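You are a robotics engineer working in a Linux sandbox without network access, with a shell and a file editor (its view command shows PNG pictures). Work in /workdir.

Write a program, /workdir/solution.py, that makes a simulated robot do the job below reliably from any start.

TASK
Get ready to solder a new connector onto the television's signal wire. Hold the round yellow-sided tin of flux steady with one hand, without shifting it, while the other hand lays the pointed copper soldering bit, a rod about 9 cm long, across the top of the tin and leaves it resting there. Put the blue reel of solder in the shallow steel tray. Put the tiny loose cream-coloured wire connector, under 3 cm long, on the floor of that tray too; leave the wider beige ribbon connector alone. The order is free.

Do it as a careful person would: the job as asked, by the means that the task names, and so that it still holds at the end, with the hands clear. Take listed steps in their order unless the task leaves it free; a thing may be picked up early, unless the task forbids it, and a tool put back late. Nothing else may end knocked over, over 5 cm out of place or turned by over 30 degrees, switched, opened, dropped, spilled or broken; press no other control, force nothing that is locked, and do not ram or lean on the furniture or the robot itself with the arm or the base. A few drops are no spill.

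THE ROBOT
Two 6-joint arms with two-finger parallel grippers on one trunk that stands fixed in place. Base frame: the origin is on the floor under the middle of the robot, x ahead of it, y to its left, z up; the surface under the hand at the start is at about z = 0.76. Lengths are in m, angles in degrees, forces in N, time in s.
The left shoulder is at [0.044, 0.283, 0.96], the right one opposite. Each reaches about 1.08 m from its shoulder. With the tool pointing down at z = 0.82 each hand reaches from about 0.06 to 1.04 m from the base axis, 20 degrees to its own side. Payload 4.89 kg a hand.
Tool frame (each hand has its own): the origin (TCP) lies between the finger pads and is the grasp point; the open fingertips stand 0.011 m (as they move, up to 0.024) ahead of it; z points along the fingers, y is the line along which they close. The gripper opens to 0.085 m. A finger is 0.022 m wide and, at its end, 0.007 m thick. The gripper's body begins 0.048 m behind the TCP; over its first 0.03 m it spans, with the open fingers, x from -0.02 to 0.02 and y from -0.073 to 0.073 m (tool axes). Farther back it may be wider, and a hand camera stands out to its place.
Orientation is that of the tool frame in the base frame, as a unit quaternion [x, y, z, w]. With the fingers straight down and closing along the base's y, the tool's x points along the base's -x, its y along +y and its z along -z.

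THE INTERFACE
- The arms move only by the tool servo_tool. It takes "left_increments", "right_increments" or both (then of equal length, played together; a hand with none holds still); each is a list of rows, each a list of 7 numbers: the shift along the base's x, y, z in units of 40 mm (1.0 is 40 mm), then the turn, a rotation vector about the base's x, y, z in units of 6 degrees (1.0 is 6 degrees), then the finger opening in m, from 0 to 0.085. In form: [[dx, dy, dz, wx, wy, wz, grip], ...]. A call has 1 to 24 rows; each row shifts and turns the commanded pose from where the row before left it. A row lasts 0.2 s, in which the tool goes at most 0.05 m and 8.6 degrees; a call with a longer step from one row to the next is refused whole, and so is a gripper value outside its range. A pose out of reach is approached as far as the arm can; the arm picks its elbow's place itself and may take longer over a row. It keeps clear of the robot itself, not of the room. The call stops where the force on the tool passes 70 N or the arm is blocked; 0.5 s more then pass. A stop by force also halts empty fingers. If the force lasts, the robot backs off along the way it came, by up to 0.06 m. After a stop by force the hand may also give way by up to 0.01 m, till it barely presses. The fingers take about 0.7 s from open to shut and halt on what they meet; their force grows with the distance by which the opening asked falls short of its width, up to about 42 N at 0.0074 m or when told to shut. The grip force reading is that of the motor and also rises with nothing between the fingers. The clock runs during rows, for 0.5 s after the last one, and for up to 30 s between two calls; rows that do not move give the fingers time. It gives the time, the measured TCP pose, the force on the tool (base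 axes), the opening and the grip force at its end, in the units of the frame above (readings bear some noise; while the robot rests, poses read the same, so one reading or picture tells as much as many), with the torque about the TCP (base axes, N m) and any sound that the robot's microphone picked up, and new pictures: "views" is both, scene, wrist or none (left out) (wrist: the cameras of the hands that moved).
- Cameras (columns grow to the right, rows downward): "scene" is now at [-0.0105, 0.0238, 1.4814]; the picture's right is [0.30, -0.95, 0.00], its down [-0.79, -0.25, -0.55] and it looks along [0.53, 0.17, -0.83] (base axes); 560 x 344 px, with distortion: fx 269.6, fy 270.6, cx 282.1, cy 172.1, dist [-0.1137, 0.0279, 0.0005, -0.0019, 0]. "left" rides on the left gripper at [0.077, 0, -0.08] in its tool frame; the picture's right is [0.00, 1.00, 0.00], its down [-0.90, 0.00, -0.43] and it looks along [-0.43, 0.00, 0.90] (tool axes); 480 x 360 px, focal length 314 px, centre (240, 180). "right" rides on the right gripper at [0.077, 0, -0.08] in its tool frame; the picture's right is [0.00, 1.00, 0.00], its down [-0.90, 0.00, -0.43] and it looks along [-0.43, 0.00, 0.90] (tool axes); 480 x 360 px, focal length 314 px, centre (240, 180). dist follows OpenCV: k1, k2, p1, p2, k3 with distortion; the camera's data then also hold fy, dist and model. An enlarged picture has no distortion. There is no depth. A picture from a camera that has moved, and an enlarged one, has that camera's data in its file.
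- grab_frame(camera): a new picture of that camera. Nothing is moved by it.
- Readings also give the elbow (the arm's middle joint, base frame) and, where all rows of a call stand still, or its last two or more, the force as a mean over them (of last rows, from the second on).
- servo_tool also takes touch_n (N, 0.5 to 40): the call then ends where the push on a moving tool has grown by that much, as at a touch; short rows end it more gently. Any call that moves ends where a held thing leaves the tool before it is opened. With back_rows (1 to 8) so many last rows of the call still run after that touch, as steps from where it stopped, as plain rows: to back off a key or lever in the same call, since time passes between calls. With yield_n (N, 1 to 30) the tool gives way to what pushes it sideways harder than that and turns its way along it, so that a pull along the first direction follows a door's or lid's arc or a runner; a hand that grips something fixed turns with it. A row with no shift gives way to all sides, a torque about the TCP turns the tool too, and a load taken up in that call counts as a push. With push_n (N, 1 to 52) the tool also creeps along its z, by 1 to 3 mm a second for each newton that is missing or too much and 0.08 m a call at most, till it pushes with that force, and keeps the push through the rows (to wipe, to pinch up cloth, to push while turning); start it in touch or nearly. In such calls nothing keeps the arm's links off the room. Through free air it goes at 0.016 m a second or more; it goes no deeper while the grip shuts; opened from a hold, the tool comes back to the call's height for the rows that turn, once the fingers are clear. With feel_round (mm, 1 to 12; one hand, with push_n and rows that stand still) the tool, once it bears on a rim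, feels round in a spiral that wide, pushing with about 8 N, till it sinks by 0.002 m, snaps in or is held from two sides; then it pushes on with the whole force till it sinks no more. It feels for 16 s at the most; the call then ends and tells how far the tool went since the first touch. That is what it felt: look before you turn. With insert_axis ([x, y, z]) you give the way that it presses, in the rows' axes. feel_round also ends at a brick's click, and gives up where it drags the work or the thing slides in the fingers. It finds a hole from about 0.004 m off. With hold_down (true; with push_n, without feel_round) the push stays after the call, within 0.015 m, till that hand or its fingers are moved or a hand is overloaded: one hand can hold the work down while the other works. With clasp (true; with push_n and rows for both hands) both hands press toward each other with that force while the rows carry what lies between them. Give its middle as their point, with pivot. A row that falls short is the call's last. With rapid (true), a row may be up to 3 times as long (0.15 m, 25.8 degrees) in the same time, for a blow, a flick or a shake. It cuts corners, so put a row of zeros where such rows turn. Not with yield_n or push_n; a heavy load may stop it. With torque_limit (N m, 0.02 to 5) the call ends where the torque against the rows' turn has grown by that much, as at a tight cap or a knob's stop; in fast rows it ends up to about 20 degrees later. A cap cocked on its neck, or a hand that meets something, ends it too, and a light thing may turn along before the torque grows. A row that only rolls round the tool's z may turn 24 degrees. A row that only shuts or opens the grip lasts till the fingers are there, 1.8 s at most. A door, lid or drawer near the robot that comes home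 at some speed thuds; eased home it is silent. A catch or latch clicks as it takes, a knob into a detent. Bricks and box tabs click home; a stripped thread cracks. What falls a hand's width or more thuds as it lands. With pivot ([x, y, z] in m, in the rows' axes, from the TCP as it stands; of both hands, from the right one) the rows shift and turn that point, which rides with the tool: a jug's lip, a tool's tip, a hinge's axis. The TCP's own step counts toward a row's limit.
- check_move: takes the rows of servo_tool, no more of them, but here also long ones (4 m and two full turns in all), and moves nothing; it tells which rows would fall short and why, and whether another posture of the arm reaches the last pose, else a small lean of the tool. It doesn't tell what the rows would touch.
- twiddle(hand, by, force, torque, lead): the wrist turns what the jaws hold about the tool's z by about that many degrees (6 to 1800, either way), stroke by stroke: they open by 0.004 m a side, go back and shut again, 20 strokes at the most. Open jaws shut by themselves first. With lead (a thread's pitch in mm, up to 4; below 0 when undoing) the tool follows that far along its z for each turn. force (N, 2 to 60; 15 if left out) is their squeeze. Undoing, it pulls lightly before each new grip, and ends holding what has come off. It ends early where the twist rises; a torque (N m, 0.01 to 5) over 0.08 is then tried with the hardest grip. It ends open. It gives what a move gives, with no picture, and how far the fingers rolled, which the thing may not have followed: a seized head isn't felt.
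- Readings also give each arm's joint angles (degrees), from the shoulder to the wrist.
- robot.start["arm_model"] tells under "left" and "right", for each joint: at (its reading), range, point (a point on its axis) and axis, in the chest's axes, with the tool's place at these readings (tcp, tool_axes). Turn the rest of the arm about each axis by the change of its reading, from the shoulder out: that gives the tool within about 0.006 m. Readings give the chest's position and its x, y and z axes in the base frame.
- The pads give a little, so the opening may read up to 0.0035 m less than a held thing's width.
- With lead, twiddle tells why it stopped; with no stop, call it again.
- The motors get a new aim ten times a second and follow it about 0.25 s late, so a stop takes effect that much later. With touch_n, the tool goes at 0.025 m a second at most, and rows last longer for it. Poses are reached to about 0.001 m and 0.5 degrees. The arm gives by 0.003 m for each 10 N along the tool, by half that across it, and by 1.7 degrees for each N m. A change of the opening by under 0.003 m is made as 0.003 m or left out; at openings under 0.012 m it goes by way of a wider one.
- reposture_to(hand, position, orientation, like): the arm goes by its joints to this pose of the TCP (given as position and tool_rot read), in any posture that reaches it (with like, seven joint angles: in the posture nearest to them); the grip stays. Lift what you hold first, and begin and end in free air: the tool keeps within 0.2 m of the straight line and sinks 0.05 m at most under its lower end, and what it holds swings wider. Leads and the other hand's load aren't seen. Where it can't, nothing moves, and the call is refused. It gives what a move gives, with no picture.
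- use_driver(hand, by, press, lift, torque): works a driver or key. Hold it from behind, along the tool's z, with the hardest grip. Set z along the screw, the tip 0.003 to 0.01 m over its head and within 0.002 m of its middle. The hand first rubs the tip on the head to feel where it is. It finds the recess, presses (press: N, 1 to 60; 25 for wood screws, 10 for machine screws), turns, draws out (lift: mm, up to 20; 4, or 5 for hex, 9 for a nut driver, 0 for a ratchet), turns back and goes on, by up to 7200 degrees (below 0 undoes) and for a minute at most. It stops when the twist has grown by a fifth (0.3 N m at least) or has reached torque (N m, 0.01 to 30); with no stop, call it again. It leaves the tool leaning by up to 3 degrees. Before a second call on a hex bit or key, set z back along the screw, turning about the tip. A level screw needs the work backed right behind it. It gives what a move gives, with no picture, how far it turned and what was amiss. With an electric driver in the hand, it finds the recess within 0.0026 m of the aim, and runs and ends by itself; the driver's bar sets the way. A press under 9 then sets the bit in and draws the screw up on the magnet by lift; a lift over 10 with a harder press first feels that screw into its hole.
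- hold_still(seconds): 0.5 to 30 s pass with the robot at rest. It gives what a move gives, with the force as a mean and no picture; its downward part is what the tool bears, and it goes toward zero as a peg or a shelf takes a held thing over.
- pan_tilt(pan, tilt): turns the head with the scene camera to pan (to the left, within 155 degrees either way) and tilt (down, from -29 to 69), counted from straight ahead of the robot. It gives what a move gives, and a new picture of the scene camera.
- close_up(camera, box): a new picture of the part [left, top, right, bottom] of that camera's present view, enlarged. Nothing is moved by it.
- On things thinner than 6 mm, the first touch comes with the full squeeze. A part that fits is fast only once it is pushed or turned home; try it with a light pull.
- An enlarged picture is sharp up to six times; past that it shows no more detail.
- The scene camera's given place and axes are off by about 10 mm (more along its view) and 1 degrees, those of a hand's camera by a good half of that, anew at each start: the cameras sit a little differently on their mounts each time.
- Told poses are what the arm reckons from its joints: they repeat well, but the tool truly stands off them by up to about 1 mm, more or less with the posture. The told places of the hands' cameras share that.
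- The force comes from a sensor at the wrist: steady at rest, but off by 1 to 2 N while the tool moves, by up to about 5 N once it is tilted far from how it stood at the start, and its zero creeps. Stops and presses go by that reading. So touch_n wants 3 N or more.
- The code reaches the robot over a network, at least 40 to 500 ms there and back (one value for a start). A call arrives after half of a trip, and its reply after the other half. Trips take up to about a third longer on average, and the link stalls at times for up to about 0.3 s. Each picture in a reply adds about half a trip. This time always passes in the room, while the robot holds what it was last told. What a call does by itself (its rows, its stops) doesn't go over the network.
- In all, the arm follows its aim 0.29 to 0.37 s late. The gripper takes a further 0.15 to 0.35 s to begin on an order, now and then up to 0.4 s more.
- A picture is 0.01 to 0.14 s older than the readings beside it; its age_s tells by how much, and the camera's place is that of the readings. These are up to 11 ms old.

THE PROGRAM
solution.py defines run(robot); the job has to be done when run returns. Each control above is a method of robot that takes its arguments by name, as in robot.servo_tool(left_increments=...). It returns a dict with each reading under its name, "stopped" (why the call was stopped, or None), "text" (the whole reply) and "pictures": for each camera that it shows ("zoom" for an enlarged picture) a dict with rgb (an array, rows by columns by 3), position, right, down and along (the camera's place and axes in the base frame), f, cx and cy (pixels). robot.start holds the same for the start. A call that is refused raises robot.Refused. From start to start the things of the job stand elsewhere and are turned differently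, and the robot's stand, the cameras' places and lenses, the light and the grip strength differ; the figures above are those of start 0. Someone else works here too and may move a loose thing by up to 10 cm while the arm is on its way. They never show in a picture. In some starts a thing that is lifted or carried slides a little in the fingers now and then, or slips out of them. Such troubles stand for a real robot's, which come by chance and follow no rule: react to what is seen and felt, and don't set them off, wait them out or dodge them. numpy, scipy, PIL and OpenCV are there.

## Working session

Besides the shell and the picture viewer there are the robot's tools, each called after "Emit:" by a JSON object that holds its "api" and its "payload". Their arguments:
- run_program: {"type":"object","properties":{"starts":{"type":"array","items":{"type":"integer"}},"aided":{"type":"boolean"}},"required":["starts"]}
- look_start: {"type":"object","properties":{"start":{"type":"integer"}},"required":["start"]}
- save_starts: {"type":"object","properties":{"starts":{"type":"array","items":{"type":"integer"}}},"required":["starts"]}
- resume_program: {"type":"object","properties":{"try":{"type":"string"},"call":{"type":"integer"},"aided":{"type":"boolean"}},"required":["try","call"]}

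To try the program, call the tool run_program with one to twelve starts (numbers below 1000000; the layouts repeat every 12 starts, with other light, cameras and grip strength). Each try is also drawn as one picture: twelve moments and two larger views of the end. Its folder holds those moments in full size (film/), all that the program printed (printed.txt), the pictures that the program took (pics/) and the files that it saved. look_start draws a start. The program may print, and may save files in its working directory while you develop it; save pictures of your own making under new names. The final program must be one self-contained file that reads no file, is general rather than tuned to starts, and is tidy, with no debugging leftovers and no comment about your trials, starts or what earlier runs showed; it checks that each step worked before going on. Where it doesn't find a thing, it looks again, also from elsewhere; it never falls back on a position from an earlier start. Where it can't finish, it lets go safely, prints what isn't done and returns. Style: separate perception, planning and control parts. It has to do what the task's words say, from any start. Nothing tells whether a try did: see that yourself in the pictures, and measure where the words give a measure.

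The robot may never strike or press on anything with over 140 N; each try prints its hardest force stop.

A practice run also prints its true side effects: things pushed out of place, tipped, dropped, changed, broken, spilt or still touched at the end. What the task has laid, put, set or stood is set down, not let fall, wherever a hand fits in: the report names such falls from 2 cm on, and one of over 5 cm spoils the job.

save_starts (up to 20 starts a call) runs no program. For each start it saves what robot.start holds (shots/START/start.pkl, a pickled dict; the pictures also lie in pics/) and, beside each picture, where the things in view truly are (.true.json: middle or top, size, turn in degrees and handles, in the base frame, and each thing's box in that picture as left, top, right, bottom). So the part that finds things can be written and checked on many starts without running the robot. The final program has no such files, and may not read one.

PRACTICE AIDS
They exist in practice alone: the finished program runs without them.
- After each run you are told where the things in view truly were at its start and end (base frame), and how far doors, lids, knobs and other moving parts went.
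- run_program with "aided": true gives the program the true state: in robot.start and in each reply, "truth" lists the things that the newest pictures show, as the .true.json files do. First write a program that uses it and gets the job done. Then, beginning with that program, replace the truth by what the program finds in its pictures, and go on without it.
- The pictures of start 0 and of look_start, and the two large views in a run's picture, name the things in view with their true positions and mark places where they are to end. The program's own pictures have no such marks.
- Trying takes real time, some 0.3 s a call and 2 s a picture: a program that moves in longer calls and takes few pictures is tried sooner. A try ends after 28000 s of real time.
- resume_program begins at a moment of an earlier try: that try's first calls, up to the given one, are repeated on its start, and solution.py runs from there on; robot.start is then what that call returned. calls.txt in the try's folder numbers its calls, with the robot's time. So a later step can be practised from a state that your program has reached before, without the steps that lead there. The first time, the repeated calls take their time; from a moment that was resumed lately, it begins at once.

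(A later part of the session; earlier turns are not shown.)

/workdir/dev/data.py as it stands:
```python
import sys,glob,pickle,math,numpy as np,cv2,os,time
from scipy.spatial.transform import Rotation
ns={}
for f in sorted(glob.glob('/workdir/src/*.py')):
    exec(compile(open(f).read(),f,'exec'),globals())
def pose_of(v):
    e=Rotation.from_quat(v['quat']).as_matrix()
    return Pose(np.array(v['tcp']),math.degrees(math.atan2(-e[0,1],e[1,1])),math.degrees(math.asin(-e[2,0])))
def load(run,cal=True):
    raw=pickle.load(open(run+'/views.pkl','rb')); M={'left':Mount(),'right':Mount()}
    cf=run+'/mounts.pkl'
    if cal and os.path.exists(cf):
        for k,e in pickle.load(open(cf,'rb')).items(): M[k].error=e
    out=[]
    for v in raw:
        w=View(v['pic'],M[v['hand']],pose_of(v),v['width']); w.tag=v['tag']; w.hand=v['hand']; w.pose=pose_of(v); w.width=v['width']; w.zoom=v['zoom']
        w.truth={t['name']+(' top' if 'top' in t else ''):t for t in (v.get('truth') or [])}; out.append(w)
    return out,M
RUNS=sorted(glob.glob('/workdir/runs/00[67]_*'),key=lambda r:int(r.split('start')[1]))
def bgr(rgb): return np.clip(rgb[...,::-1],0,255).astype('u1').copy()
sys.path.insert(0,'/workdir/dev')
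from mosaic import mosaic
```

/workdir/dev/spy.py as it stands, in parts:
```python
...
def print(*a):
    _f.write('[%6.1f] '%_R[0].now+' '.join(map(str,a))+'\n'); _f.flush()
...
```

```bash
cd /workdir && cat src/e_planning.py
```

```text
# ======================================================================================
# Planning: grasps, places and routes
# ======================================================================================

ARM_BASE = {"left": np.array([0.06, 0.42, 0.96]), "right": np.array([0.06, -0.42, 0.96])}
MIDDLE_YAW = {"left": -30.0, "right": 30.0}
HOVER, TRAVEL_Z = 0.10, 0.89
PAIR_LEAN, LAYING_YAW, LAYING_RISE = 30.0, -90.0, 0.013
BIT_PINCH = 0.026
TRAY_PLACES = np.array(list(itertools.product(range(-42, 43, 6), range(-24, 25, 6)))) / 1000


@dataclass(frozen=True)
class Grasp:
    """A pose of one hand at a thing, with the thing's width between the fingers, their opening
    on the way in, and the opening to ask for so that they hold it."""
    side: str
    thing: Thing
    pose: Pose
    width: float
    opening: float
    squeeze: float

    def moved_to(self, thing):
        """The same grasp when the thing stands there."""
        place = thing.middle + (thing.rotation * self.thing.rotation.inv()).apply(self.pose.xyz - self.thing.middle)
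        bearing = self.pose.yaw - self.thing.yaw
        lean = self.pose.lean + (thing.shape.pitch - self.thing.shape.pitch) * math.cos(math.radians(bearing))
        return replace(self, thing=thing, pose=Pose(place, hand_yaw(thing.yaw + bearing, self.side), lean))


def hand_yaw(yaw, side):
    """The same heading, counted within the wrist's range."""
    return MIDDLE_YAW[side] + wrap(yaw - MIDDLE_YAW[side])


def pinch(point, yaw, lean, width):
    """The pose in which the pads, at this width, reach down to the point and cover what is over it."""
    pose = Pose(np.zeros(3), yaw, lean)
    lowest_corner = point - FINGER_HALF_WIDTH * (1 - lean / 35) * heading(yaw)
    return pose.shifted(lowest_corner - pose.to_base([FINGER_HALF_WIDTH, 0, tip_reach(width)]))


@functools.cache
def hand_points(opening, width):
    """Points that fill the hand, and the room that its fingers sweep as they shut to this width."""
    points = []
    for low, high in (*finger_boxes(opening), *finger_boxes(width)[:2], PALM_BOX, *WRIST_BOXES):
        spacing = 0.004 if high[2] > 0 else 0.011
        ticks = [np.linspace(a, b, math.ceil((b - a) / spacing) + 1) for a, b in zip(low, high)]
        points += itertools.product(*ticks)
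    return np.array(points)


def crowding(relief, points):
    """A cost for points that lie in the relief or close to it."""
    cost = 0.0
    for margin, weight in ((0.0, 1.0), (0.003, 0.4), (0.0075, 0.15), (0.015, 0.03)):
        depth = np.clip((relief.top(points, margin) - 0.001 - points[:, 2]) / 0.004, 0, 1)
        cost += weight * math.sqrt(depth @ depth)
    return cost


def strain(pose, side):
    """A cost for a pose near the end of the arm's reach or of the wrist's range."""
    wrist = pose.to_base([0, 0, -0.242]) - ARM_BASE[side]
    outward = math.sqrt(max(wrist[0] ** 2 + wrist[1] ** 2 - 0.127 ** 2, 0)) - 0.1
    spare = 0.817 - math.hypot(outward, wrist[2])
    twist = abs(pose.yaw - MIDDLE_YAW[side])
    return 10 * max(1 - spare / 0.03, 0) ** 2 + (max(twist - 125, 0) / 6) ** 2 + 0.2 * (twist / 125) ** 2


def grasp_cost(grasp, relief, rise=HOVER, opening=None):
    points = grasp.pose.to_base(hand_points(opening or grasp.opening, grasp.width))
    return crowding(relief, points) + strain(grasp.pose.shifted(rise * UP), grasp.side)


def repeat_cost(grasp, failed):
    """A cost for a grasp that is much like one that has failed."""
    return sum(3.0 for other in failed if np.linalg.norm(other.pose.xyz - grasp.pose.xyz) < 0.004
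               and abs(wrap(other.pose.yaw - grasp.pose.yaw, 180)) < 15)


def reel_grasps(reel):
    """Across its flanges, from any side; each with a cost."""
    width = 2 * REEL_RADIUS
    for yaw, lean in itertools.product(np.arange(-180, 180, 7.5), (0, 12, 22)):
        pose = pinch(reel.foot + 0.002 * UP, hand_yaw(yaw, "right"), lean, width)
        yield Grasp("right", reel, pose, width, 0.054, 0.0), 0.0


def connector_grasps(connector):
    """Across it, at its middle or toward an end, or else lengthwise; each with a cost."""
    ways = [(0, CONNECTOR_WIDTH, shift, 100 * abs(shift)) for shift in (0, -0.005, 0.005, -0.009, 0.009)]
    for (turn, width, shift, cost), back, lean, gap in itertools.product(
            [*ways, (90, CONNECTOR_LENGTH, 0, 1.0)], (0, 180), (0, 12, 22), (0.013, 0.008)):
        point = connector.to_base([shift, 0]) + 0.001 * UP
        pose = pinch(point, hand_yaw(connector.yaw + turn + back, "right"), lean, width)
        yield Grasp("right", connector, pose, width, width + gap, width - 0.005), cost + (gap < 0.01) * 0.8


def bit_grasp(bit, yaw, shift=BIT_PINCH, lean=PAIR_LEAN):
    """The left hand comes along the bit at this heading, and pinches it by `shift` short of its middle."""
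    pose = pinch(bit.foot - shift * heading(yaw) + 0.0015 * UP, hand_yaw(yaw, "left"), lean, 2 * BIT_RADIUS)
    return Grasp("left", bit, pose, 2 * BIT_RADIUS, 0.028, 0.0)


def steep_bit_grasps(bit):
    """Grasps that take little room, each with a cost. A leaning bit is taken near its low end."""
    shifts = (BIT_PINCH,) if bit.shape.pitch else (0.0, BIT_PINCH / 2, BIT_PINCH, -BIT_PINCH)
    for (back, sense), shift, lean in itertools.product(((0, 1), (180, -1)), shifts, (0, 15)):
        yield bit_grasp(replace(bit, shape=BIT), bit.yaw + back, sense * shift, lean).moved_to(bit), 10 * abs(shift)


def laying_grasp(bit, relief, failed):
    """The best grasp of the bit for laying it across the tin, and its cost."""
    choices = []
    for back, shift in itertools.product((0, 180), (BIT_PINCH, BIT_PINCH - 0.006)):
        grasp = bit_grasp(bit, bit.yaw + back, shift)
        choices.append((grasp, grasp_cost(grasp, relief) + repeat_cost(grasp, failed)
                        + (wrap(grasp.pose.yaw - LAYING_YAW) / 60) ** 2 + 100 * (BIT_PINCH - shift)))
    return min(choices, key=lambda pair: pair[1])


def lies_handy(bit, relief, failed):
    return not bit.shape.pitch and laying_grasp(bit, relief, failed)[1] < 0.6


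def handy_spots(near, relief):
    """Places for the bit, at or beyond this point of the bench, from which it can be laid; each with a cost."""
    for ahead, aside in itertools.product(np.arange(0, 0.05, 0.01), np.arange(-0.04, 0.05, 0.01)):
        spot = Thing(BIT, np.array([near[0] + ahead, near[1] + aside, BENCH]), LAYING_YAW)
        rod = spot.to_base(np.linspace([-BIT_LENGTH / 2, 0], [BIT_LENGTH / 2, 0], 20))
        yield spot, (crowding(relief, rod) + grasp_cost(bit_grasp(spot, LAYING_YAW), relief)
                     + 5 * math.hypot(ahead, aside))


def wall_gap(tray, points):
    """How far the nearest of these points is from the tray's wall, counted inward."""
    return -np.max(tray_outline(*tray.to_own(points)))


def room_beside(thing, tray):
    """The radius of the largest free circle that this thing leaves on the tray's floor."""
    u, v = thing.to_own(tray.to_base(TRAY_PLACES))
    return np.min([-tray_outline(*TRAY_PLACES.T), *(outline(u, v) for outline, _ in thing.shape.parts)], axis=0).max()


def tray_spots(tray, shape, relief):
    """For each turn of a thing, its best few places on the tray's floor, each with a cost."""
    for turn in range(0, 360, 15):
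        spots = []
        for place in TRAY_PLACES:
            spot = Thing(shape, tray.to_base(place) + TRAY_FLOOR * UP, tray.yaw + turn)
            rim = spot.to_base(shape.rim)
            gap = wall_gap(tray, rim)
            if gap > 0.005:
                tightness = max(0.016 - gap, 0) + max(0.029 - room_beside(spot, tray), 0)
                spots.append((spot, crowding(relief, rim) + 150 * tightness))
        yield from sorted(spots, key=lambda pair: pair[1])[:8]


def release_opening(grasp):
    return grasp.width + 0.007


def plan_transfer(grasps, spots, relief, failed):
    """The best pair of a grasp and the same grasp at one of the spots."""
    ranked = sorted(((cost + grasp_cost(grasp, relief) + repeat_cost(grasp, failed) + abs(grasp.pose.lean) / 60, grasp)
                     for grasp, cost in grasps), key=lambda pair: pair[0])
    spots = sorted(spots, key=lambda pair: pair[1])
    least, plan = math.inf, None
    for pick_cost, grasp in ranked:
        for spot, spot_cost in spots:
            put = grasp.moved_to(spot)
            cost = pick_cost + spot_cost + abs(put.pose.yaw - grasp.pose.yaw) / 400
            if cost < least:
                cost += grasp_cost(put, relief, 0.06, release_opening(put))
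            if cost < least:
                least, plan = cost, (grasp, put)
    if plan is None:
        raise Setback("there is no room to put the thing down")
    return plan


def plan_route(relief, start, goal):
    """Level waypoints from start to goal that keep over the free bench where they can."""
    grid = Grid.of_work_area(0.01)
    cells = grid.points(BENCH)
    raised = sum(np.maximum(relief.top(cells, margin) - BENCH - 0.005, 0) for margin in (0.01, 0.02, 0.035))
    toll = (1 + 100 * raised).ravel()
    number = np.arange(toll.size).reshape(raised.shape)
    sides = [(number[:-1], number[1:], 1), (number[:, :-1], number[:, 1:], 1),
             (number[:-1, :-1], number[1:, 1:], 1.41), (number[:-1, 1:], number[1:, :-1], 1.41)]
    graph = sum(sparse.coo_matrix((length * (toll[a.ravel()] + toll[b.ravel()]), (a.ravel(), b.ravel())),
                                  shape=(toll.size, toll.size)) for a, b, length in sides)
    first, last = number[grid.nearest(start)], number[grid.nearest(goal)]
    before = dijkstra(graph, directed=False, indices=first, return_predecessors=True)[1]
    path = [last]
    while path[-1] != first:
        path.append(before[path[-1]])
    points = ndimage.gaussian_filter1d(cells.reshape(-1, 3)[path[::-1]], 2.0, axis=0, mode="nearest")
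    return np.array([at_height(start, BENCH), *points[3:-3], at_height(goal, BENCH)])


def plan_carry(relief, grasp, put):
    """Poses of the hand that take a thing from its grasp to over its place. They keep it low,
    yet clear of everything even if it slides down to the fingertips."""
    thing, turn = grasp.thing, put.pose.yaw - grasp.pose.yaw
    route = plan_route(relief, thing.foot, put.thing.foot)
    lengths = np.concatenate([[0], np.cumsum(np.linalg.norm(np.diff(route, axis=0), axis=1))])
    shares = np.linspace(0, 1, math.ceil(max(lengths[-1] / 0.017, abs(turn) / 7.5)) + 2)
    feet = np.column_stack([np.interp(shares * lengths[-1], lengths, column) for column in route.T])
    sag = min(thing.shape.reach, 0.02)
    beneath, beside = relief.top(feet, thing.shape.reach + 0.008), np.minimum(relief.top(feet, 0.045), BENCH + 0.036)
    least = np.maximum(np.maximum(beneath + sag, beside), thing.foot[2] + sag) + 0.009
    feet[:, 2] = ndimage.uniform_filter1d(ndimage.maximum_filter1d(least, 5), 3)
    return [grasp.moved_to(replace(put.thing, foot=foot, yaw=thing.yaw + share * turn)).pose
            for share, foot in zip(shares, feet)]


def plan_viewpoint(thing, relief, yaw_now):
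    """A pose from which the right hand's camera has a free sight of the thing."""
    rim = thing.to_base(thing.shape.rim) + thing.shape.height * UP

    def cost(pose):
        sight = np.linspace(rim, pose.to_base(CAMERA_PLACE), 50).reshape(-1, 3)
        return (crowding(relief, sight) + crowding(relief, pose.to_base(hand_points(WIDE_OPEN, WIDE_OPEN)))
                + strain(pose, "right") + abs(pose.yaw - yaw_now) / 200)

    return min((Pose(at_height(thing.foot - 0.04 * heading(yaw), TRAVEL_Z), yaw, 10.0) for yaw in range(-90, 121, 15)),
               key=cost)


def waiting_pose(put):
    """Where the left hand waits with the bit, level with its way in, while the right hand takes the tin."""
    return put.pose.shifted(LAYING_RISE * UP - 0.085 * heading(put.pose.yaw))


def plan_laying(bit, tin, scene, failed):
    """The left hand's grasp of the bit, that grasp with the bit across the tin, and the right hand's
    grasp of the tin. The hands lean toward each other from opposite sides, which keeps them apart."""
    grasp = laying_grasp(bit, scene.without(bit), failed)[0]
    relief, plans = scene.without(bit, tin), []
    for turn, skew in itertools.product(range(-60, 61, 10), (-15, 0, 15)):
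        put = grasp.moved_to(Thing(BIT, tin.foot + TIN_HEIGHT * UP, bit.yaw - grasp.pose.yaw + LAYING_YAW + turn))
        yaw = LAYING_YAW + 180 + turn + skew
        pose = pinch(tin.foot + 0.005 * UP - 0.003 * heading(yaw), yaw, PAIR_LEAN, 2 * TIN_RADIUS)
        hold = Grasp("right", tin, pose, 2 * TIN_RADIUS, 0.070, 0.050)
        cost = sum(grasp_cost(each, relief) for each in (replace(put, pose=waiting_pose(put)), put, hold))
        plans.append((cost + repeat_cost(hold, failed) + (turn / 60) ** 2 + abs(skew) / 20, put, hold))
    return (grasp, *min(plans, key=lambda plan: plan[0])[1:])
```

```bash
cd /workdir && cat src/d_finding.py; cat dev/ed.py; sed -n 1,200p runs/025_start49/calls.txt | sed -n 120,140p
```

```text
# ======================================================================================
# Perception: finding things by their outlines and tints
# ======================================================================================

def edge_field(logs):
    """Edges as vectors of their doubled angle, so that their sense does not count; none is longer than 1."""
    channels = blurred(np.dstack([logs.mean(axis=-1), 1.5 * (logs[..., :2] - logs[..., 1:])]), 0.8)
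    along_x, along_y = np.gradient(channels, axis=(0, 1))
    xx, yy, xy = (blurred(product.sum(axis=-1), 0.6) for product in (along_x ** 2, along_y ** 2, along_x * along_y))
    scale = xx + yy + 0.5 * blurred(xx + yy, 3.0) + 0.03 ** 2
    return np.dstack([xx - yy, 2 * xy]) / scale[..., None]


def evidence(shape, views, grid, floor):
    """Edges and tint at the height of the shape's outline, as a mean over the views, and where any of them sees.
    What just one of several views shows counts half."""
    sums = np.zeros((grid.rows, grid.columns, 3), np.float32)
    count = np.zeros((grid.rows, grid.columns, 1), np.float32)
    for view in views:
        rgb, valid = view.plan(grid, floor + shape.height)
        if valid.any():
            logs = np.log(rgb + 10.0) - view.usual_logs
            sums += np.dstack([edge_field(logs), logs @ np.float32(shape.tint)]) * valid[..., None]
            count += valid[..., None]
    return np.dstack([sums / np.maximum(count, 2 if len(views) > 1 else 1), np.sign(count)])


def stencils(shape, yaw, cell):
    """The outline's edges, its weight and the two bands, as filters for this turn of the shape."""
    distance = shape.face(*Thing(shape, np.zeros(3), yaw).to_own(Grid.around((0, 0), shape.margin, cell).points(0.0)))
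    slope_x, slope_y = np.gradient(distance)
    angle = 2 * np.arctan2(slope_y, slope_x)
    line = np.exp(-0.5 * (distance / (0.7 * cell)) ** 2)
    line /= line.sum()
    bands = [(low < distance) & (distance < high) for low, high in (shape.tinted, shape.untinted)]
    return np.float32([line * np.cos(angle), line * np.sin(angle), line, *(band / band.sum() for band in bands)])


def correlate(image, stencil):
    return cv2.filter2D(image, -1, stencil, borderType=cv2.BORDER_CONSTANT)


def under(image, stencil):
    """The same, at just those places where the stencil lies wholly on the image."""
    return cv2.matchTemplate(image, stencil, cv2.TM_CCORR)


def candidates(shape, views, grid, floor, count=4):
    """The likeliest places and turns of the shape on this grid, from a search at half its fineness."""
    fields = evidence(shape, views, grid, floor)[:grid.rows // 2 * 2, :grid.columns // 2 * 2]
    edge_a, edge_b, tint, _ = cv2.split(cv2.resize(fields, None, fx=0.5, fy=0.5, interpolation=cv2.INTER_AREA))
    yaws = np.arange(0, min(shape.period, 180) or 1, shape.yaw_step)
    scores = []
    for yaw in yaws:
        line_a, line_b, _, tinted, untinted = stencils(shape, yaw, 2 * grid.cell)
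        edges = correlate(edge_a, line_a) + correlate(edge_b, line_b)
        scores.append(edges * np.clip(correlate(tint, tinted - untinted), 0, 1))
    best, turn = np.max(scores, axis=0), np.argmax(scores, axis=0)
    peaks = np.argwhere(best == ndimage.maximum_filter(best, 5))
    peaks = peaks[np.argsort(-best[tuple(peaks.T)])[:count]]
    return [Thing(shape, grid.point(2 * row + 0.5, 2 * column + 0.5, floor), yaws[turn[row, column]])
            for row, column in peaks]


def refine(thing, views, slack=0.008):
    """The best fit of a thing, either way round, within the slack of where it is thought to be."""
    turns = range(0, thing.shape.period or 1, 180)
    return max((fit for turn in turns for fit in nearby_fits(replace(thing, yaw=thing.yaw + turn), views, slack)),
               key=lambda fit: fit.score)


def nearby_fits(thing, views, slack):
    """The best fit for each of a few turns close to the thing's own."""
    shape, floor = thing.shape, thing.foot[2]
    grid = Grid.around(thing.foot, shape.margin + slack, shape.cell).rising(thing.yaw, shape.pitch)
    edge_a, edge_b, tint, seen = cv2.split(evidence(shape, views, grid, floor))
    for yaw in thing.yaw + shape.yaw_step * (np.linspace(-1, 1, 9) if shape.period else np.zeros(1)):
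        line_a, line_b, line, tinted, untinted = stencils(shape, yaw, grid.cell)
        edges = (under(edge_a, line_a) + under(edge_b, line_b)) / np.maximum(under(seen, line), 0.6)
        contrast = (under(tint, tinted) / np.maximum(under(seen, tinted), 0.2)
                    - under(tint, untinted) / np.maximum(under(seen, untinted), 0.2))
        score = edges * np.clip(contrast, 0, 1)
        row, column = np.unravel_index(score.argmax(), score.shape)
        near = np.pad(edges, 1, mode="reflect")[row:row + 3, column:column + 3]
        shift = np.clip([parabola_peak(*near[:, 1]), parabola_peak(*near[1])], -0.5, 0.5) + len(line) // 2
        foot = at_height(grid.point(row + shift[0], column + shift[1], floor), floor)
        yield Thing(shape, foot, wrap(yaw), float(score[row, column]))


def suspects(shape, views, support, lost_at):
    """For each face that a thing may show, a list of its likeliest fits. It may be on the bench or on its
    support; near the point at which it left the fingers, it may also lie on something else, or askew."""
    places = [(shape, Grid.of_work_area(shape.cell), BENCH)]
    if support:
        places.append((shape, Grid.around(support.foot, support.shape.reach + shape.margin, shape.cell),
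                       support.foot[2] + support.shape.parts[0][1]))
    usual_floors = [floor for _, _, floor in places]
    if lost_at is not None:
        near = Grid.around(lost_at, 0.07 + shape.margin, shape.cell)
        places += [(form, near, BENCH + rise) for form in (shape, *FALLEN_FORMS.get(shape, ()))
                   for rise in ([0.0] if form.pitch else np.arange(0, 0.04, 0.004))]
    for _, group in itertools.groupby(places, key=lambda place: place[0].face):
        fits = [refine(rough, views) for form, grid, floor in group for rough in candidates(form, views, grid, floor)]
        kept = []
        for fit in sorted(fits, key=lambda fit: -fit.score * (1.0 if fit.foot[2] in usual_floors else 0.85)):
            if fit.score > fit.shape.least_score / 3 and all(level_distance(fit.foot, k.foot) > 0.01 for k in kept):
                kept.append(fit)
        yield kept


def vantages(thing, views, count=3):
    """The poses of those views that show the thing best: nearest to straight from above."""
    def slant(view):
        place = view.camera()[0]
        return level_distance(place, thing.foot) / (place[2] - thing.foot[2])

    showing = [view for view in views if view.sample(view.clear, thing.corners())[1].all()]
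    return [view.pose for view in sorted(showing, key=slant)[:count]]


def turned_by_tail(reel, views):
    """The reel, turned so that its tail lies on the thin pale line that the views show; None if they show none."""
    along = np.linspace(0.016, TAIL_PATH[0][-1], 34)
    strips = np.stack(np.broadcast_arrays(along, np.interp(along, *TAIL_PATH) + np.arange(-8, 9)[:, None] * 0.0004), -1)
    yaws = np.arange(-180.0, 180.0)
    points = np.array([replace(reel, yaw=yaw).to_base(strips) for yaw in yaws]) + TAIL_HEIGHT * UP
    total = np.zeros(len(yaws))
    for view in views:
        blue, seen = view.sample(blurred(np.log(view.rgb[..., 2] + 10), 0.6), points)
        ridge = (blue[:, 4:-4] - np.maximum(blue[:, :-8], blue[:, 8:])) * seen[:, 4:-4]
        total += np.clip(ridge / 0.2, 0, 1).mean(axis=-1).max(axis=-1)
    total = ndimage.gaussian_filter1d(total, 1.0, mode="wrap")
    best = yaws[total.argmax()]
    return replace(reel, yaw=best) if total.max() > 1.5 * total[np.abs(wrap(yaws - best)) > 15].max() else None


def shows_slots(connector, views):
    """Whether the views show the row of dark slots that sets the connector apart from other pale things."""
    along = (np.arange(48) - 23.5) * 0.0005
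    strip = np.stack(np.broadcast_arrays(along, np.linspace(-0.0015, 0.0015, 5)[:, None]), -1)
    showing = 0
    for view in views:
        light, seen = view.sample(brightness(view.rgb), connector.to_base(strip) + CONNECTOR_HEIGHT * UP)
        profile = light.mean(axis=0) - light.mean()
        ripple = abs(np.mean(profile * np.exp(2j * np.pi * along / SLOT_PITCH))) * math.sqrt(2)
        showing += seen.all() and ripple > max(0.7 * profile.std(), 0.04)
    return showing >= min(len(views), 2)


def beyond_doubt(thing, views):
    return thing.score >= thing.shape.least_score and (thing.shape is not CONNECTOR or shows_slots(thing, views))


def recognised(thing, views):
    """The thing with its turn, if these views leave no doubt about either; else None."""
    if not beyond_doubt(thing, views):
        return None
    return turned_by_tail(thing, views) if thing.shape is REEL else thing


class Scene:
    """What a survey shows: the things of the job, by name, and the relief of everything else."""

    def __init__(self, views, things):
        self.things = things
        self.background = measure_relief(views, [thing.corners() for thing in things.values()])

    def __getitem__(self, shape):
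        if shape.name not in self.things:
            raise Setback(f"the {shape.name} was not found")
        return self.things[shape.name]

    def note(self, thing):
        self.things[thing.shape.name] = thing

    def without(self, *absent):
        """The relief of everything but these things."""
        relief, names = self.background, [thing.shape.name for thing in absent]
        for name, thing in self.things.items():
            if name not in names:
                relief = relief.with_parts(thing, thing.shape.parts)
        return relief

    def around(self, thing):
        """The relief of everything but the part of this thing that is to be grasped."""
        return self.without(thing).with_parts(thing, thing.shape.parts[1:])
def sub(f,a,b):
    f='/workdir/src/'+f; s=open(f).read(); assert s.count(a)==1,(f,a,s.count(a)); open(f,'w').write(s.replace(a,b))
def between(f,a,b,new):
    f='/workdir/src/'+f; s=open(f).read(); assert s.count(a)==1,(f,a,s.count(a)); i=s.index(a); j=s.index(b,i) if b else len(s); open(f,'w').write(s[:i]+new+s[j:])
A,B,C,D,E,F,G='a_geometry.py b_views.py c_relief.py d_finding.py e_planning.py f_control.py g_job.py'.split()
120 249.1 s servo_tool
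121 249.4 s close_up
122 250.9 s servo_tool
123 251.2 s close_up
124 252.7 s servo_tool
125 255.8 s servo_tool
126 257.4 s servo_tool
127 262.7 s servo_tool
128 264.5 s servo_tool
129 266.0 s servo_tool
130 267.8 s servo_tool
131 269.3 s servo_tool
132 270.8 s servo_tool
133 272.6 s servo_tool
134 277.1 s servo_tool
135 278.6 s servo_tool
136 280.3 s servo_tool
137 280.6 s close_up
138 281.2 s close_up
139 284.9 s servo_tool
140 287.4 s servo_tool
```

```bash
cd /workdir && cat > solution.py <<'EOF'
def run(robot):
    r = robot.start
    for k in r:
        if k.startswith("right") : print(k, r[k])
    r = robot.hold_still(seconds=0.5)
    print(r["text"])
EOF
grep -n "" runs/025_start49/log.txt | tail -30
```

```text
22:[ 185.4]   grip right 0.047 -> 0.0477 0.0
23:[ 185.4]   set down, above plan 0.0011
24:[ 190.2]   recheck reel of solder 37 [ 0.4 -0.2  0. ] 0.0 0.72
25:[ 190.2]   recheck tray 38 [1.8 0.4 0. ] 0.7 0.65
26:[ 190.2]   plan cost 0.00 put 1.37  yaw 45 -> 70 lean 0 opening 0.022 at [ 0.846 -0.15   0.763] 430
27:[ 190.2]   carry rise 28 31 33 33 33 33 33 33 31 28 25 25 25 25 25 25 25 25 25 25 25 25 25 26 26 31 35 39 39 39 39 40 42 43 43 46 49 52 52
28:[ 198.4]   recheck cream connector 39 [ 0.4 -0.3  0. ] 0.0 0.59
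29:[ 200.3]   recheck cream connector 40 [ 0.1 -0.6  0. ] 0.0 0.61
30:[ 207.2]   grip right 0.004 -> 0.009 30.0
31:[ 217.1]   recheck tray 41 [ 1.  -1.3  0. ] -0.7 0.73
32:[ 223.0]   grip right 0.016 -> 0.016 0.1
33:[ 223.0]   set down, above plan 0.0007
34:[ 227.7]   recheck cream connector 42 [0.7 0.3 0. ] -0.0 0.58
35:[ 227.7]   recheck tray 43 [ 0.9 -1.1  0. ] 0.0 0.74
36:[ 231.9]   laying grasp cost 0.05 copper bit
37:[ 231.9]   laying grasp cost 0.05 copper bit
38:[ 231.9]   lay costs 0.05 0.05 0.05 wait 0.05 yaws [-90, -90, 90]
39:[ 235.4]   recheck copper bit 44 [-0.3  1.2  0. ] 0.0 0.73
40:[ 237.4]   recheck copper bit 45 [-0.3  1.5  0. ] -0.9 0.71
41:[ 243.9]   grip left 0.0 -> 0.0099 40.9
42:[ 249.1]   recheck tin of flux 46 [-0.1 -1.4  0. ] 0.0 0.65
43:[ 250.9]   recheck tin of flux 47 [-0.1 -1.5  0. ] 0.0 0.65
44:[ 257.4]   grip right 0.05 -> 0.055 23.4
45:[ 266.0]   grip left 0.0174 -> 0.0176 0.0
46:[ 266.0]   set down, above plan 0.0002
47:[ 270.8]   grip right 0.07 -> 0.0704 0.0
48:[ 280.3]   recheck copper bit 48 [7.1 0.3 0. ] 0.0 0.6
49:[ 280.3]   recheck tin of flux 49 [ 2.5 -2.1  0. ] 0.0 0.47
50:[ 287.4] Done.
51:[ 287.4] END real 741 s, calls 140, pictures 50
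```

Emit:
{"api": "resume_program", "payload": {"try": "025_start49", "call": 132, "aided": true}}

```text
start 49: the program ran to its end; ended at 272 s after 1 calls; force stops 0; side effects: none; picture: runs/029_start49/film.png
truly, at the start (base frame, m): flux tin middle [0.487, 0.11, 0.769], turned -144.0 degrees; copper soldering bit middle [0.46, 0.218, 0.765], turned -90.0 degrees; solder reel middle [0.704, 0.063, 0.773], turned -100.0 degrees; parts tray top [0.86, -0.12, 0.763], turned -95.0 degrees; anode lead middle [0.683, 0.37, 0.897]; neck board harness middle [0.566, 0.392, 0.874]; yoke harness middle [0.652, 0.417, 0.867]; opened television middle [0.644, 0.458, 0.926], turned -57.0 degrees; TV main board middle [0.647, 0.344, 0.807], turned -57.0 degrees; tester switch middle [0.687, -0.085, 0.795], turned to -10.0 degrees (shut -10.0, open 10.0); AV line tester middle [0.7, -0.12, 0.777], turned -86.0 degrees; heat sink middle [0.566, -0.226, 0.775], turned -40.0 degrees; iron rest middle [0.73, -0.235, 0.782], turned -2.0 degrees; disc capacitor middle [0.562, -0.134, 0.762], turned -70.0 degrees; screw middle [0.589, -0.076, 0.762], turned 130.0 degrees; disc capacitor middle [0.545, -0.123, 0.762], turned -150.0 degrees
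truly, at the end (base frame, m): flux tin middle [0.49, 0.11, 0.769], turned -144.0 degrees; copper soldering bit middle [0.494, 0.109, 0.781], turned -90.0 degrees; solder reel middle [0.858, -0.124, 0.777], turned -93.0 degrees; parts tray top [0.86, -0.12, 0.763], turned -95.0 degrees; AV jack board middle [0.443, 0.038, 0.772], turned -7.0 degrees; resistor middle [0.506, 0.03, 0.761], turned 20.0 degrees; white signal wire middle [0.562, 0.139, 0.765]; screw middle [0.5, -0.01, 0.762], turned -165.0 degrees; screw middle [0.503, -0.041, 0.762], turned 165.0 degrees; pink high-voltage wire middle [0.597, 0.21, 0.766]; ribbon connector middle [0.591, 0.229, 0.769], turned -13.0 degrees; bench drawer middle [0.394, 0.155, 0.662], slid to 0.216 (shut 0.0, open 0.33); screw middle [0.587, -0.031, 0.762], turned -120.0 degrees; scrap circuit board middle [0.38, 0.13, 0.652], turned -88.0 degrees; relay middle [0.393, 0.021, 0.663], turned -115.0 degrees; white phono plug middle [0.433, -0.063, 0.766], turned -14.0 degrees
truly, parts that move: tester switch turns from -10 (shut) to 10 (open) degrees: -10 at the start, -10 to -10 on the way, -10 at the end; bench drawer slides from 0 (shut) to 330 (open) mm: 216 at the start, 216 to 216 on the way, 216 at the end
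right_position [0.4885, 0.1058, 0.7875]
right_tool_rot [-0.682, 0.682, 0.186, 0.185]
right_wrist_force [0.3, 0.5, 0.2]
right_mean force [0.27, 0.42, 0.19]
right_torque [-0.1, 0.03, 0.01]
right_grip_width 0.0704
right_grasp_force 0.0
right_joint angles [30.1, 37.9, 0.0, 108.7, 163.0, 64.1, -56.1]
right_elbow [0.2819, -0.2829, 1.295]
right joints allow a turn about the tool's z of [230.0, -120.0]
time: 272.1
left_position: [0.4868, 0.1816, 0.9294]
left_tool_rot: [0.682, 0.683, -0.183, 0.187]
left_wrist_force: [-0.1, 0.0, -0.6]
left_mean force: [0.04, -0.11, -0.84]
left_torque: [0.0, 0.05, 0.0]
left_grip_width: 0.0176
left_grasp_force: 0.1
left_joint angles: [-2.4, 1.9, 0.0, 126.7, 127.5, 59.7, -92.6]
left_elbow: [0.074, 0.4141, 1.385]
right_position: [0.4885, 0.1058, 0.7875]
right_tool_rot: [-0.682, 0.682, 0.186, 0.185]
right_wrist_force: [0.4, 0.2, 0.4]
right_mean force: [0.24, 0.42, 0.33]
right_torque: [-0.07, 0.05, 0.03]
right_grip_width: 0.0704
right_grasp_force: 0.2
right_joint angles: [30.1, 37.9, 0.0, 108.7, 163.0, 64.1, -56.1]
right_elbow: [0.2819, -0.2829, 1.295]
chest position: [0.0, 0.0, 0.9601]
chest axes: [[1.0, 0.0, 0.0], [0.0, 1.0, 0.0], [0.0, 0.0, 1.0]]
head pan, tilt: [10.2, 52.9]
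```

Emit:
{"api": "resume_program", "payload": {"try": "025_start49", "call": 131, "aided": true}}

```text
start 49: the program ran to its end; ended at 271 s after 1 calls; force stops 0; side effects: flux tin is still touched; picture: runs/030_start49/film.png
truly, at the start (base frame, m): flux tin middle [0.487, 0.11, 0.769], turned -144.0 degrees; copper soldering bit middle [0.46, 0.218, 0.765], turned -90.0 degrees; solder reel middle [0.704, 0.063, 0.773], turned -100.0 degrees; parts tray top [0.86, -0.12, 0.763], turned -95.0 degrees; anode lead middle [0.683, 0.37, 0.897]; neck board harness middle [0.566, 0.392, 0.874]; yoke harness middle [0.652, 0.417, 0.867]; opened television middle [0.644, 0.458, 0.926], turned -57.0 degrees; TV main board middle [0.647, 0.344, 0.807], turned -57.0 degrees; tester switch middle [0.687, -0.085, 0.795], turned to -10.0 degrees (shut -10.0, open 10.0); AV line tester middle [0.7, -0.12, 0.777], turned -86.0 degrees; heat sink middle [0.566, -0.226, 0.775], turned -40.0 degrees; iron rest middle [0.73, -0.235, 0.782], turned -2.0 degrees; disc capacitor middle [0.562, -0.134, 0.762], turned -70.0 degrees; screw middle [0.589, -0.076, 0.762], turned 130.0 degrees; disc capacitor middle [0.545, -0.123, 0.762], turned -150.0 degrees
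truly, at the end (base frame, m): flux tin middle [0.487, 0.11, 0.769], turned -144.0 degrees; copper soldering bit middle [0.487, 0.11, 0.782], turned -89.0 degrees; solder reel middle [0.858, -0.124, 0.777], turned -93.0 degrees; parts tray top [0.86, -0.12, 0.763], turned -95.0 degrees; AV jack board middle [0.443, 0.038, 0.772], turned -7.0 degrees; resistor middle [0.506, 0.03, 0.761], turned 20.0 degrees; white signal wire middle [0.562, 0.139, 0.765]; screw middle [0.5, -0.01, 0.762], turned -165.0 degrees; screw middle [0.503, -0.041, 0.762], turned 165.0 degrees; pink high-voltage wire middle [0.597, 0.21, 0.766]; bench drawer middle [0.394, 0.155, 0.662], slid to 0.216 (shut 0.0, open 0.33); ribbon connector middle [0.591, 0.229, 0.769], turned -13.0 degrees; screw middle [0.587, -0.031, 0.762], turned -120.0 degrees; scrap circuit board middle [0.38, 0.13, 0.652], turned -88.0 degrees; relay middle [0.393, 0.021, 0.663], turned -115.0 degrees; white phono plug middle [0.433, -0.063, 0.766], turned -14.0 degrees
truly, parts that move: tester switch turns from -10 (shut) to 10 (open) degrees: -10 at the start, -10 to -10 on the way, -10 at the end; bench drawer slides from 0 (shut) to 330 (open) mm: 216 at the start, 216 to 216 on the way, 216 at the end
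right_position [0.4875, 0.1056, 0.7875]
right_tool_rot [0.682, -0.682, -0.185, -0.185]
right_wrist_force [0.4, 0.3, 0.1]
right_torque [-0.09, 0.04, 0.02]
right_grip_width 0.055
right_grasp_force 23.6
right_joint angles [30.1, 37.8, 0.0, 108.8, 163.0, 64.1, -56.1]
right_elbow [0.2821, -0.283, 1.296]
time: 270.5
left_position: [0.4867, 0.1817, 0.9293]
left_tool_rot: [0.682, 0.683, -0.183, 0.187]
left_wrist_force: [0.0, -0.3, -1.1]
left_mean force: [0.03, -0.14, -0.84]
left_torque: [-0.01, 0.05, -0.01]
left_grip_width: 0.0176
left_grasp_force: 0.0
left_joint angles: [-2.4, 1.8, 0.0, 126.7, 127.5, 59.7, -92.6]
left_elbow: [0.0741, 0.4139, 1.3849]
right_position: [0.4875, 0.1057, 0.7875]
right_tool_rot: [0.682, -0.682, -0.185, -0.185]
right_wrist_force: [0.5, 0.5, 0.1]
right_mean force: [0.4, 0.61, 0.04]
right_torque: [-0.09, 0.06, 0.03]
right_grip_width: 0.055
right_grasp_force: 23.8
right_joint angles: [30.1, 37.8, 0.0, 108.8, 163.0, 64.1, -56.1]
right_elbow: [0.2821, -0.283, 1.296]
chest position: [0.0, 0.0, 0.9601]
chest axes: [[1.0, 0.0, 0.0], [0.0, 1.0, 0.0], [0.0, 0.0, 1.0]]
head pan, tilt: [10.2, 52.9]
```

```bash
cd /workdir && cat > solution.py <<'EOF'
def run(robot):
    for g in (0.053, 0.056, 0.059, 0.063, 0.070):
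        r = robot.servo_tool(right_increments=[[0.0]*6+[g]], views="wrist")
        t = {x["name"]: x for x in r["truth"]} if isinstance(r["truth"], list) else r["truth"]
        print(g, r["right_position"], r["right_wrist_force"], r["right_grip_width"], r["right_grasp_force"],
              [t[k].get("middle") for k in t if "tin" in k or "bit" in k])
EOF
cat shots/0/*.true.json 2>/dev/null | head -c 600; ls shots/0
```

```text
pics
start.pkl
```

Emit:
{"api": "resume_program", "payload": {"try": "025_start49", "call": 131, "aided": true}}

```text
start 49: the program ran to its end; ended at 279 s after 5 calls; force stops 0; side effects: none; picture: runs/031_start49/film.png
truly, at the start (base frame, m): flux tin middle [0.487, 0.11, 0.769], turned -144.0 degrees; copper soldering bit middle [0.46, 0.218, 0.765], turned -90.0 degrees; solder reel middle [0.704, 0.063, 0.773], turned -100.0 degrees; parts tray top [0.86, -0.12, 0.763], turned -95.0 degrees; anode lead middle [0.683, 0.37, 0.897]; neck board harness middle [0.566, 0.392, 0.874]; yoke harness middle [0.652, 0.417, 0.867]; opened television middle [0.644, 0.458, 0.926], turned -57.0 degrees; TV main board middle [0.647, 0.344, 0.807], turned -57.0 degrees; tester switch middle [0.687, -0.085, 0.795], turned to -10.0 degrees (shut -10.0, open 10.0); AV line tester middle [0.7, -0.12, 0.777], turned -86.0 degrees; heat sink middle [0.566, -0.226, 0.775], turned -40.0 degrees; iron rest middle [0.73, -0.235, 0.782], turned -2.0 degrees; disc capacitor middle [0.562, -0.134, 0.762], turned -70.0 degrees; screw middle [0.589, -0.076, 0.762], turned 130.0 degrees; disc capacitor middle [0.545, -0.123, 0.762], turned -150.0 degrees
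truly, at the end (base frame, m): flux tin middle [0.489, 0.11, 0.769], turned -144.0 degrees; copper soldering bit middle [0.492, 0.109, 0.781], turned -90.0 degrees; solder reel middle [0.858, -0.124, 0.777], turned -93.0 degrees; parts tray top [0.86, -0.12, 0.763], turned -95.0 degrees; AV jack board middle [0.443, 0.038, 0.772], turned -7.0 degrees; resistor middle [0.506, 0.03, 0.761], turned 20.0 degrees; white signal wire middle [0.562, 0.139, 0.765]; screw middle [0.5, -0.01, 0.762], turned -165.0 degrees; screw middle [0.503, -0.041, 0.762], turned 165.0 degrees; pink high-voltage wire middle [0.597, 0.21, 0.766]; bench drawer middle [0.394, 0.155, 0.662], slid to 0.216 (shut 0.0, open 0.33); ribbon connector middle [0.591, 0.229, 0.769], turned -13.0 degrees; screw middle [0.587, -0.031, 0.762], turned -120.0 degrees; scrap circuit board middle [0.38, 0.13, 0.652], turned -88.0 degrees; relay middle [0.393, 0.021, 0.663], turned -115.0 degrees; white phono plug middle [0.433, -0.063, 0.766], turned -14.0 degrees
truly, parts that move: tester switch turns from -10 (shut) to 10 (open) degrees: -10 at the start, -10 to -10 on the way, -10 at the end; bench drawer slides from 0 (shut) to 330 (open) mm: 216 at the start, 216 to 216 on the way, 216 at the end
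0.053 [0.4885, 0.1059, 0.7877] [0.1, 0.5, 0.4] 0.055 9.7 [None, None]
0.056 [0.4886, 0.1059, 0.7877] [0.5, 0.5, 0.5] 0.056 0.1 [None, None]
0.059 [0.4885, 0.1059, 0.7877] [0.2, 0.3, 0.4] 0.0589 0.0 [None, None]
0.063 [0.4877, 0.1057, 0.7874] [-0.1, 0.7, 0.6] 0.0627 0.1 [None, None]
0.07 [0.4876, 0.1057, 0.7873] [0.2, 0.6, 0.7] 0.0701 0.0 [None, None]
```

```bash
cd /workdir && cat > solution.py <<'EOF'
def run(robot):
    def show(tag, r):
        t = {x["name"]: x for x in r["truth"]}
        print(tag, r["right_position"], r["right_wrist_force"], r["right_grip_width"], r["right_grasp_force"],
              [[v for kk, v in t[k].items() if kk != "name"][:1] for k in t if "tin" in k or "bit" in k])
    r = robot.grab_frame(camera="right")
    print([x for x in r["truth"] if "tin" in x["name"]])
    for g in (0.050, 0.050, 0.050, 0.056, 0.070):
        r = robot.servo_tool(right_increments=[[0.0]*6+[g]], views="wrist")
        show(g, r)
EOF
```

```text
(no output)
```

Emit:
{"api": "resume_program", "payload": {"try": "025_start49", "call": 131, "aided": true}}

```text
start 49: the program ran to its end; ended at 277 s after 6 calls; force stops 0; side effects: none; picture: runs/032_start49/film.png
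truly, at the start (base frame, m): flux tin middle [0.487, 0.11, 0.769], turned -144.0 degrees; copper soldering bit middle [0.46, 0.218, 0.765], turned -90.0 degrees; solder reel middle [0.704, 0.063, 0.773], turned -100.0 degrees; parts tray top [0.86, -0.12, 0.763], turned -95.0 degrees; anode lead middle [0.683, 0.37, 0.897]; neck board harness middle [0.566, 0.392, 0.874]; yoke harness middle [0.652, 0.417, 0.867]; opened television middle [0.644, 0.458, 0.926], turned -57.0 degrees; TV main board middle [0.647, 0.344, 0.807], turned -57.0 degrees; tester switch middle [0.687, -0.085, 0.795], turned to -10.0 degrees (shut -10.0, open 10.0); AV line tester middle [0.7, -0.12, 0.777], turned -86.0 degrees; heat sink middle [0.566, -0.226, 0.775], turned -40.0 degrees; iron rest middle [0.73, -0.235, 0.782], turned -2.0 degrees; disc capacitor middle [0.562, -0.134, 0.762], turned -70.0 degrees; screw middle [0.589, -0.076, 0.762], turned 130.0 degrees; disc capacitor middle [0.545, -0.123, 0.762], turned -150.0 degrees
truly, at the end (base frame, m): flux tin middle [0.49, 0.109, 0.769], turned -143.0 degrees; copper soldering bit middle [0.497, 0.109, 0.782], turned -91.0 degrees; solder reel middle [0.858, -0.124, 0.777], turned -93.0 degrees; parts tray top [0.86, -0.12, 0.763], turned -95.0 degrees; AV jack board middle [0.443, 0.038, 0.772], turned -7.0 degrees; resistor middle [0.506, 0.03, 0.761], turned 20.0 degrees; white signal wire middle [0.562, 0.139, 0.765]; screw middle [0.5, -0.01, 0.762], turned -165.0 degrees; screw middle [0.503, -0.041, 0.762], turned 165.0 degrees; pink high-voltage wire middle [0.597, 0.21, 0.766]; bench drawer middle [0.394, 0.155, 0.662], slid to 0.216 (shut 0.0, open 0.33); ribbon connector middle [0.591, 0.229, 0.769], turned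 -13.0 degrees; screw middle [0.587, -0.031, 0.762], turned -120.0 degrees; scrap circuit board middle [0.38, 0.13, 0.652], turned -88.0 degrees; relay middle [0.393, 0.021, 0.663], turned -115.0 degrees; white phono plug middle [0.433, -0.063, 0.766], turned -14.0 degrees
truly, parts that move: tester switch turns from -10 (shut) to 10 (open) degrees: -10 at the start, -10 to -10 on the way, -10 at the end; bench drawer slides from 0 (shut) to 330 (open) mm: 216 at the start, 216 to 216 on the way, 216 at the end
[{'name': 'flux tin', 'centre': [0.487, 0.11, 0.769], 'size': [0.055, 0.055, 0.016], 'yaw': -144.0, 'tilt': 3, 'foot_top_z': [0.759, 0.779]}]
0.05 [0.4875, 0.1056, 0.7875] [0.4, 0.8, -0.2] 0.055 23.8 [[[0.487, 0.11, 0.769]], [[0.487, 0.11, 0.782]]]
0.05 [0.4876, 0.1056, 0.7875] [0.5, 0.4, -0.1] 0.055 24.2 [[[0.487, 0.11, 0.769]], [[0.487, 0.11, 0.782]]]
0.05 [0.4876, 0.1056, 0.7875] [0.3, 0.6, 0.0] 0.055 23.4 [[[0.487, 0.11, 0.769]], [[0.487, 0.11, 0.782]]]
0.056 [0.488, 0.1055, 0.787] [0.4, -0.1, 0.1] 0.056 0.5 [[[0.488, 0.11, 0.769]], [[0.49, 0.109, 0.782]]]
0.07 [0.4879, 0.1055, 0.7871] [0.2, -0.2, 0.3] 0.0701 0.0 [[[0.49, 0.109, 0.769]], [[0.497, 0.109, 0.782]]]
```

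```bash
cd /workdir && ls runs/032_start49 runs/032_start49/pics | head -40; cat dev/show.py
```

```text
runs/032_start49:
calls.txt
film
film.png
pics
printed.txt
solution.py

runs/032_start49/pics:
161_right.json
161_right.png
162_right.json
162_right.png
163_right.json
163_right.png
164_right.json
164_right.png
165_right.json
165_right.png
166_right.json
166_right.png
import sys
exec(open('/workdir/dev/data.py').read())
# show.py run:n,n,n run:n ... [cols]
ims=[]; cols=3
for a in sys.argv[1:]:
    if ':' not in a: cols=int(a); continue
    r,ns=a.split(':'); r=glob.glob('/workdir/runs/'+r)[0]
    raw=pickle.load(open(r+'/views.pkl','rb'))
    for n in ns.split(','):
        v=raw[int(n)]; im=bgr(v['pic']['rgb']); s=480/im.shape[1]; im=cv2.resize(im,None,fx=s,fy=s,interpolation=cv2.INTER_AREA)
        cv2.putText(im,'%s #%s t=%.0f'%(r.split('/')[-1],n,v['time']),(4,14),0,0.45,(0,255,255),1); ims.append(im)
mosaic(ims,'/workdir/view/m.png',cols,480,360)
```

```bash
cd /workdir && python3 -c "
from PIL import Image
ims=[Image.open('runs/032_start49/pics/%d_right.png'%n).resize((720,540)) for n in (161,165,166)]
m=Image.new('RGB',(1440,1080))
for i,im in enumerate(ims): m.paste(im,((i%2)*720,(i//2)*540))
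import glob
f=sorted(glob.glob('runs/032_start49/film/*'))
print(f)
m.paste(Image.open(f[-1]).convert('RGB').resize((720,540)),(720,540))
m.save('view/m.png')"
```

```text
['runs/032_start49/film/00_268s.png', 'runs/032_start49/film/01_268s.png', 'runs/032_start49/film/02_268s.png', 'runs/032_start49/film/03_268s.png', 'runs/032_start49/film/04_268s.png', 'runs/032_start49/film/05_268s.png', 'runs/032_start49/film/06_277s.png', 'runs/032_start49/film/07_277s.png', 'runs/032_start49/film/08_277s.png', 'runs/032_start49/film/09_277s.png', 'runs/032_start49/film/10_277s.png', 'runs/032_start49/film/11_277s.png']
```

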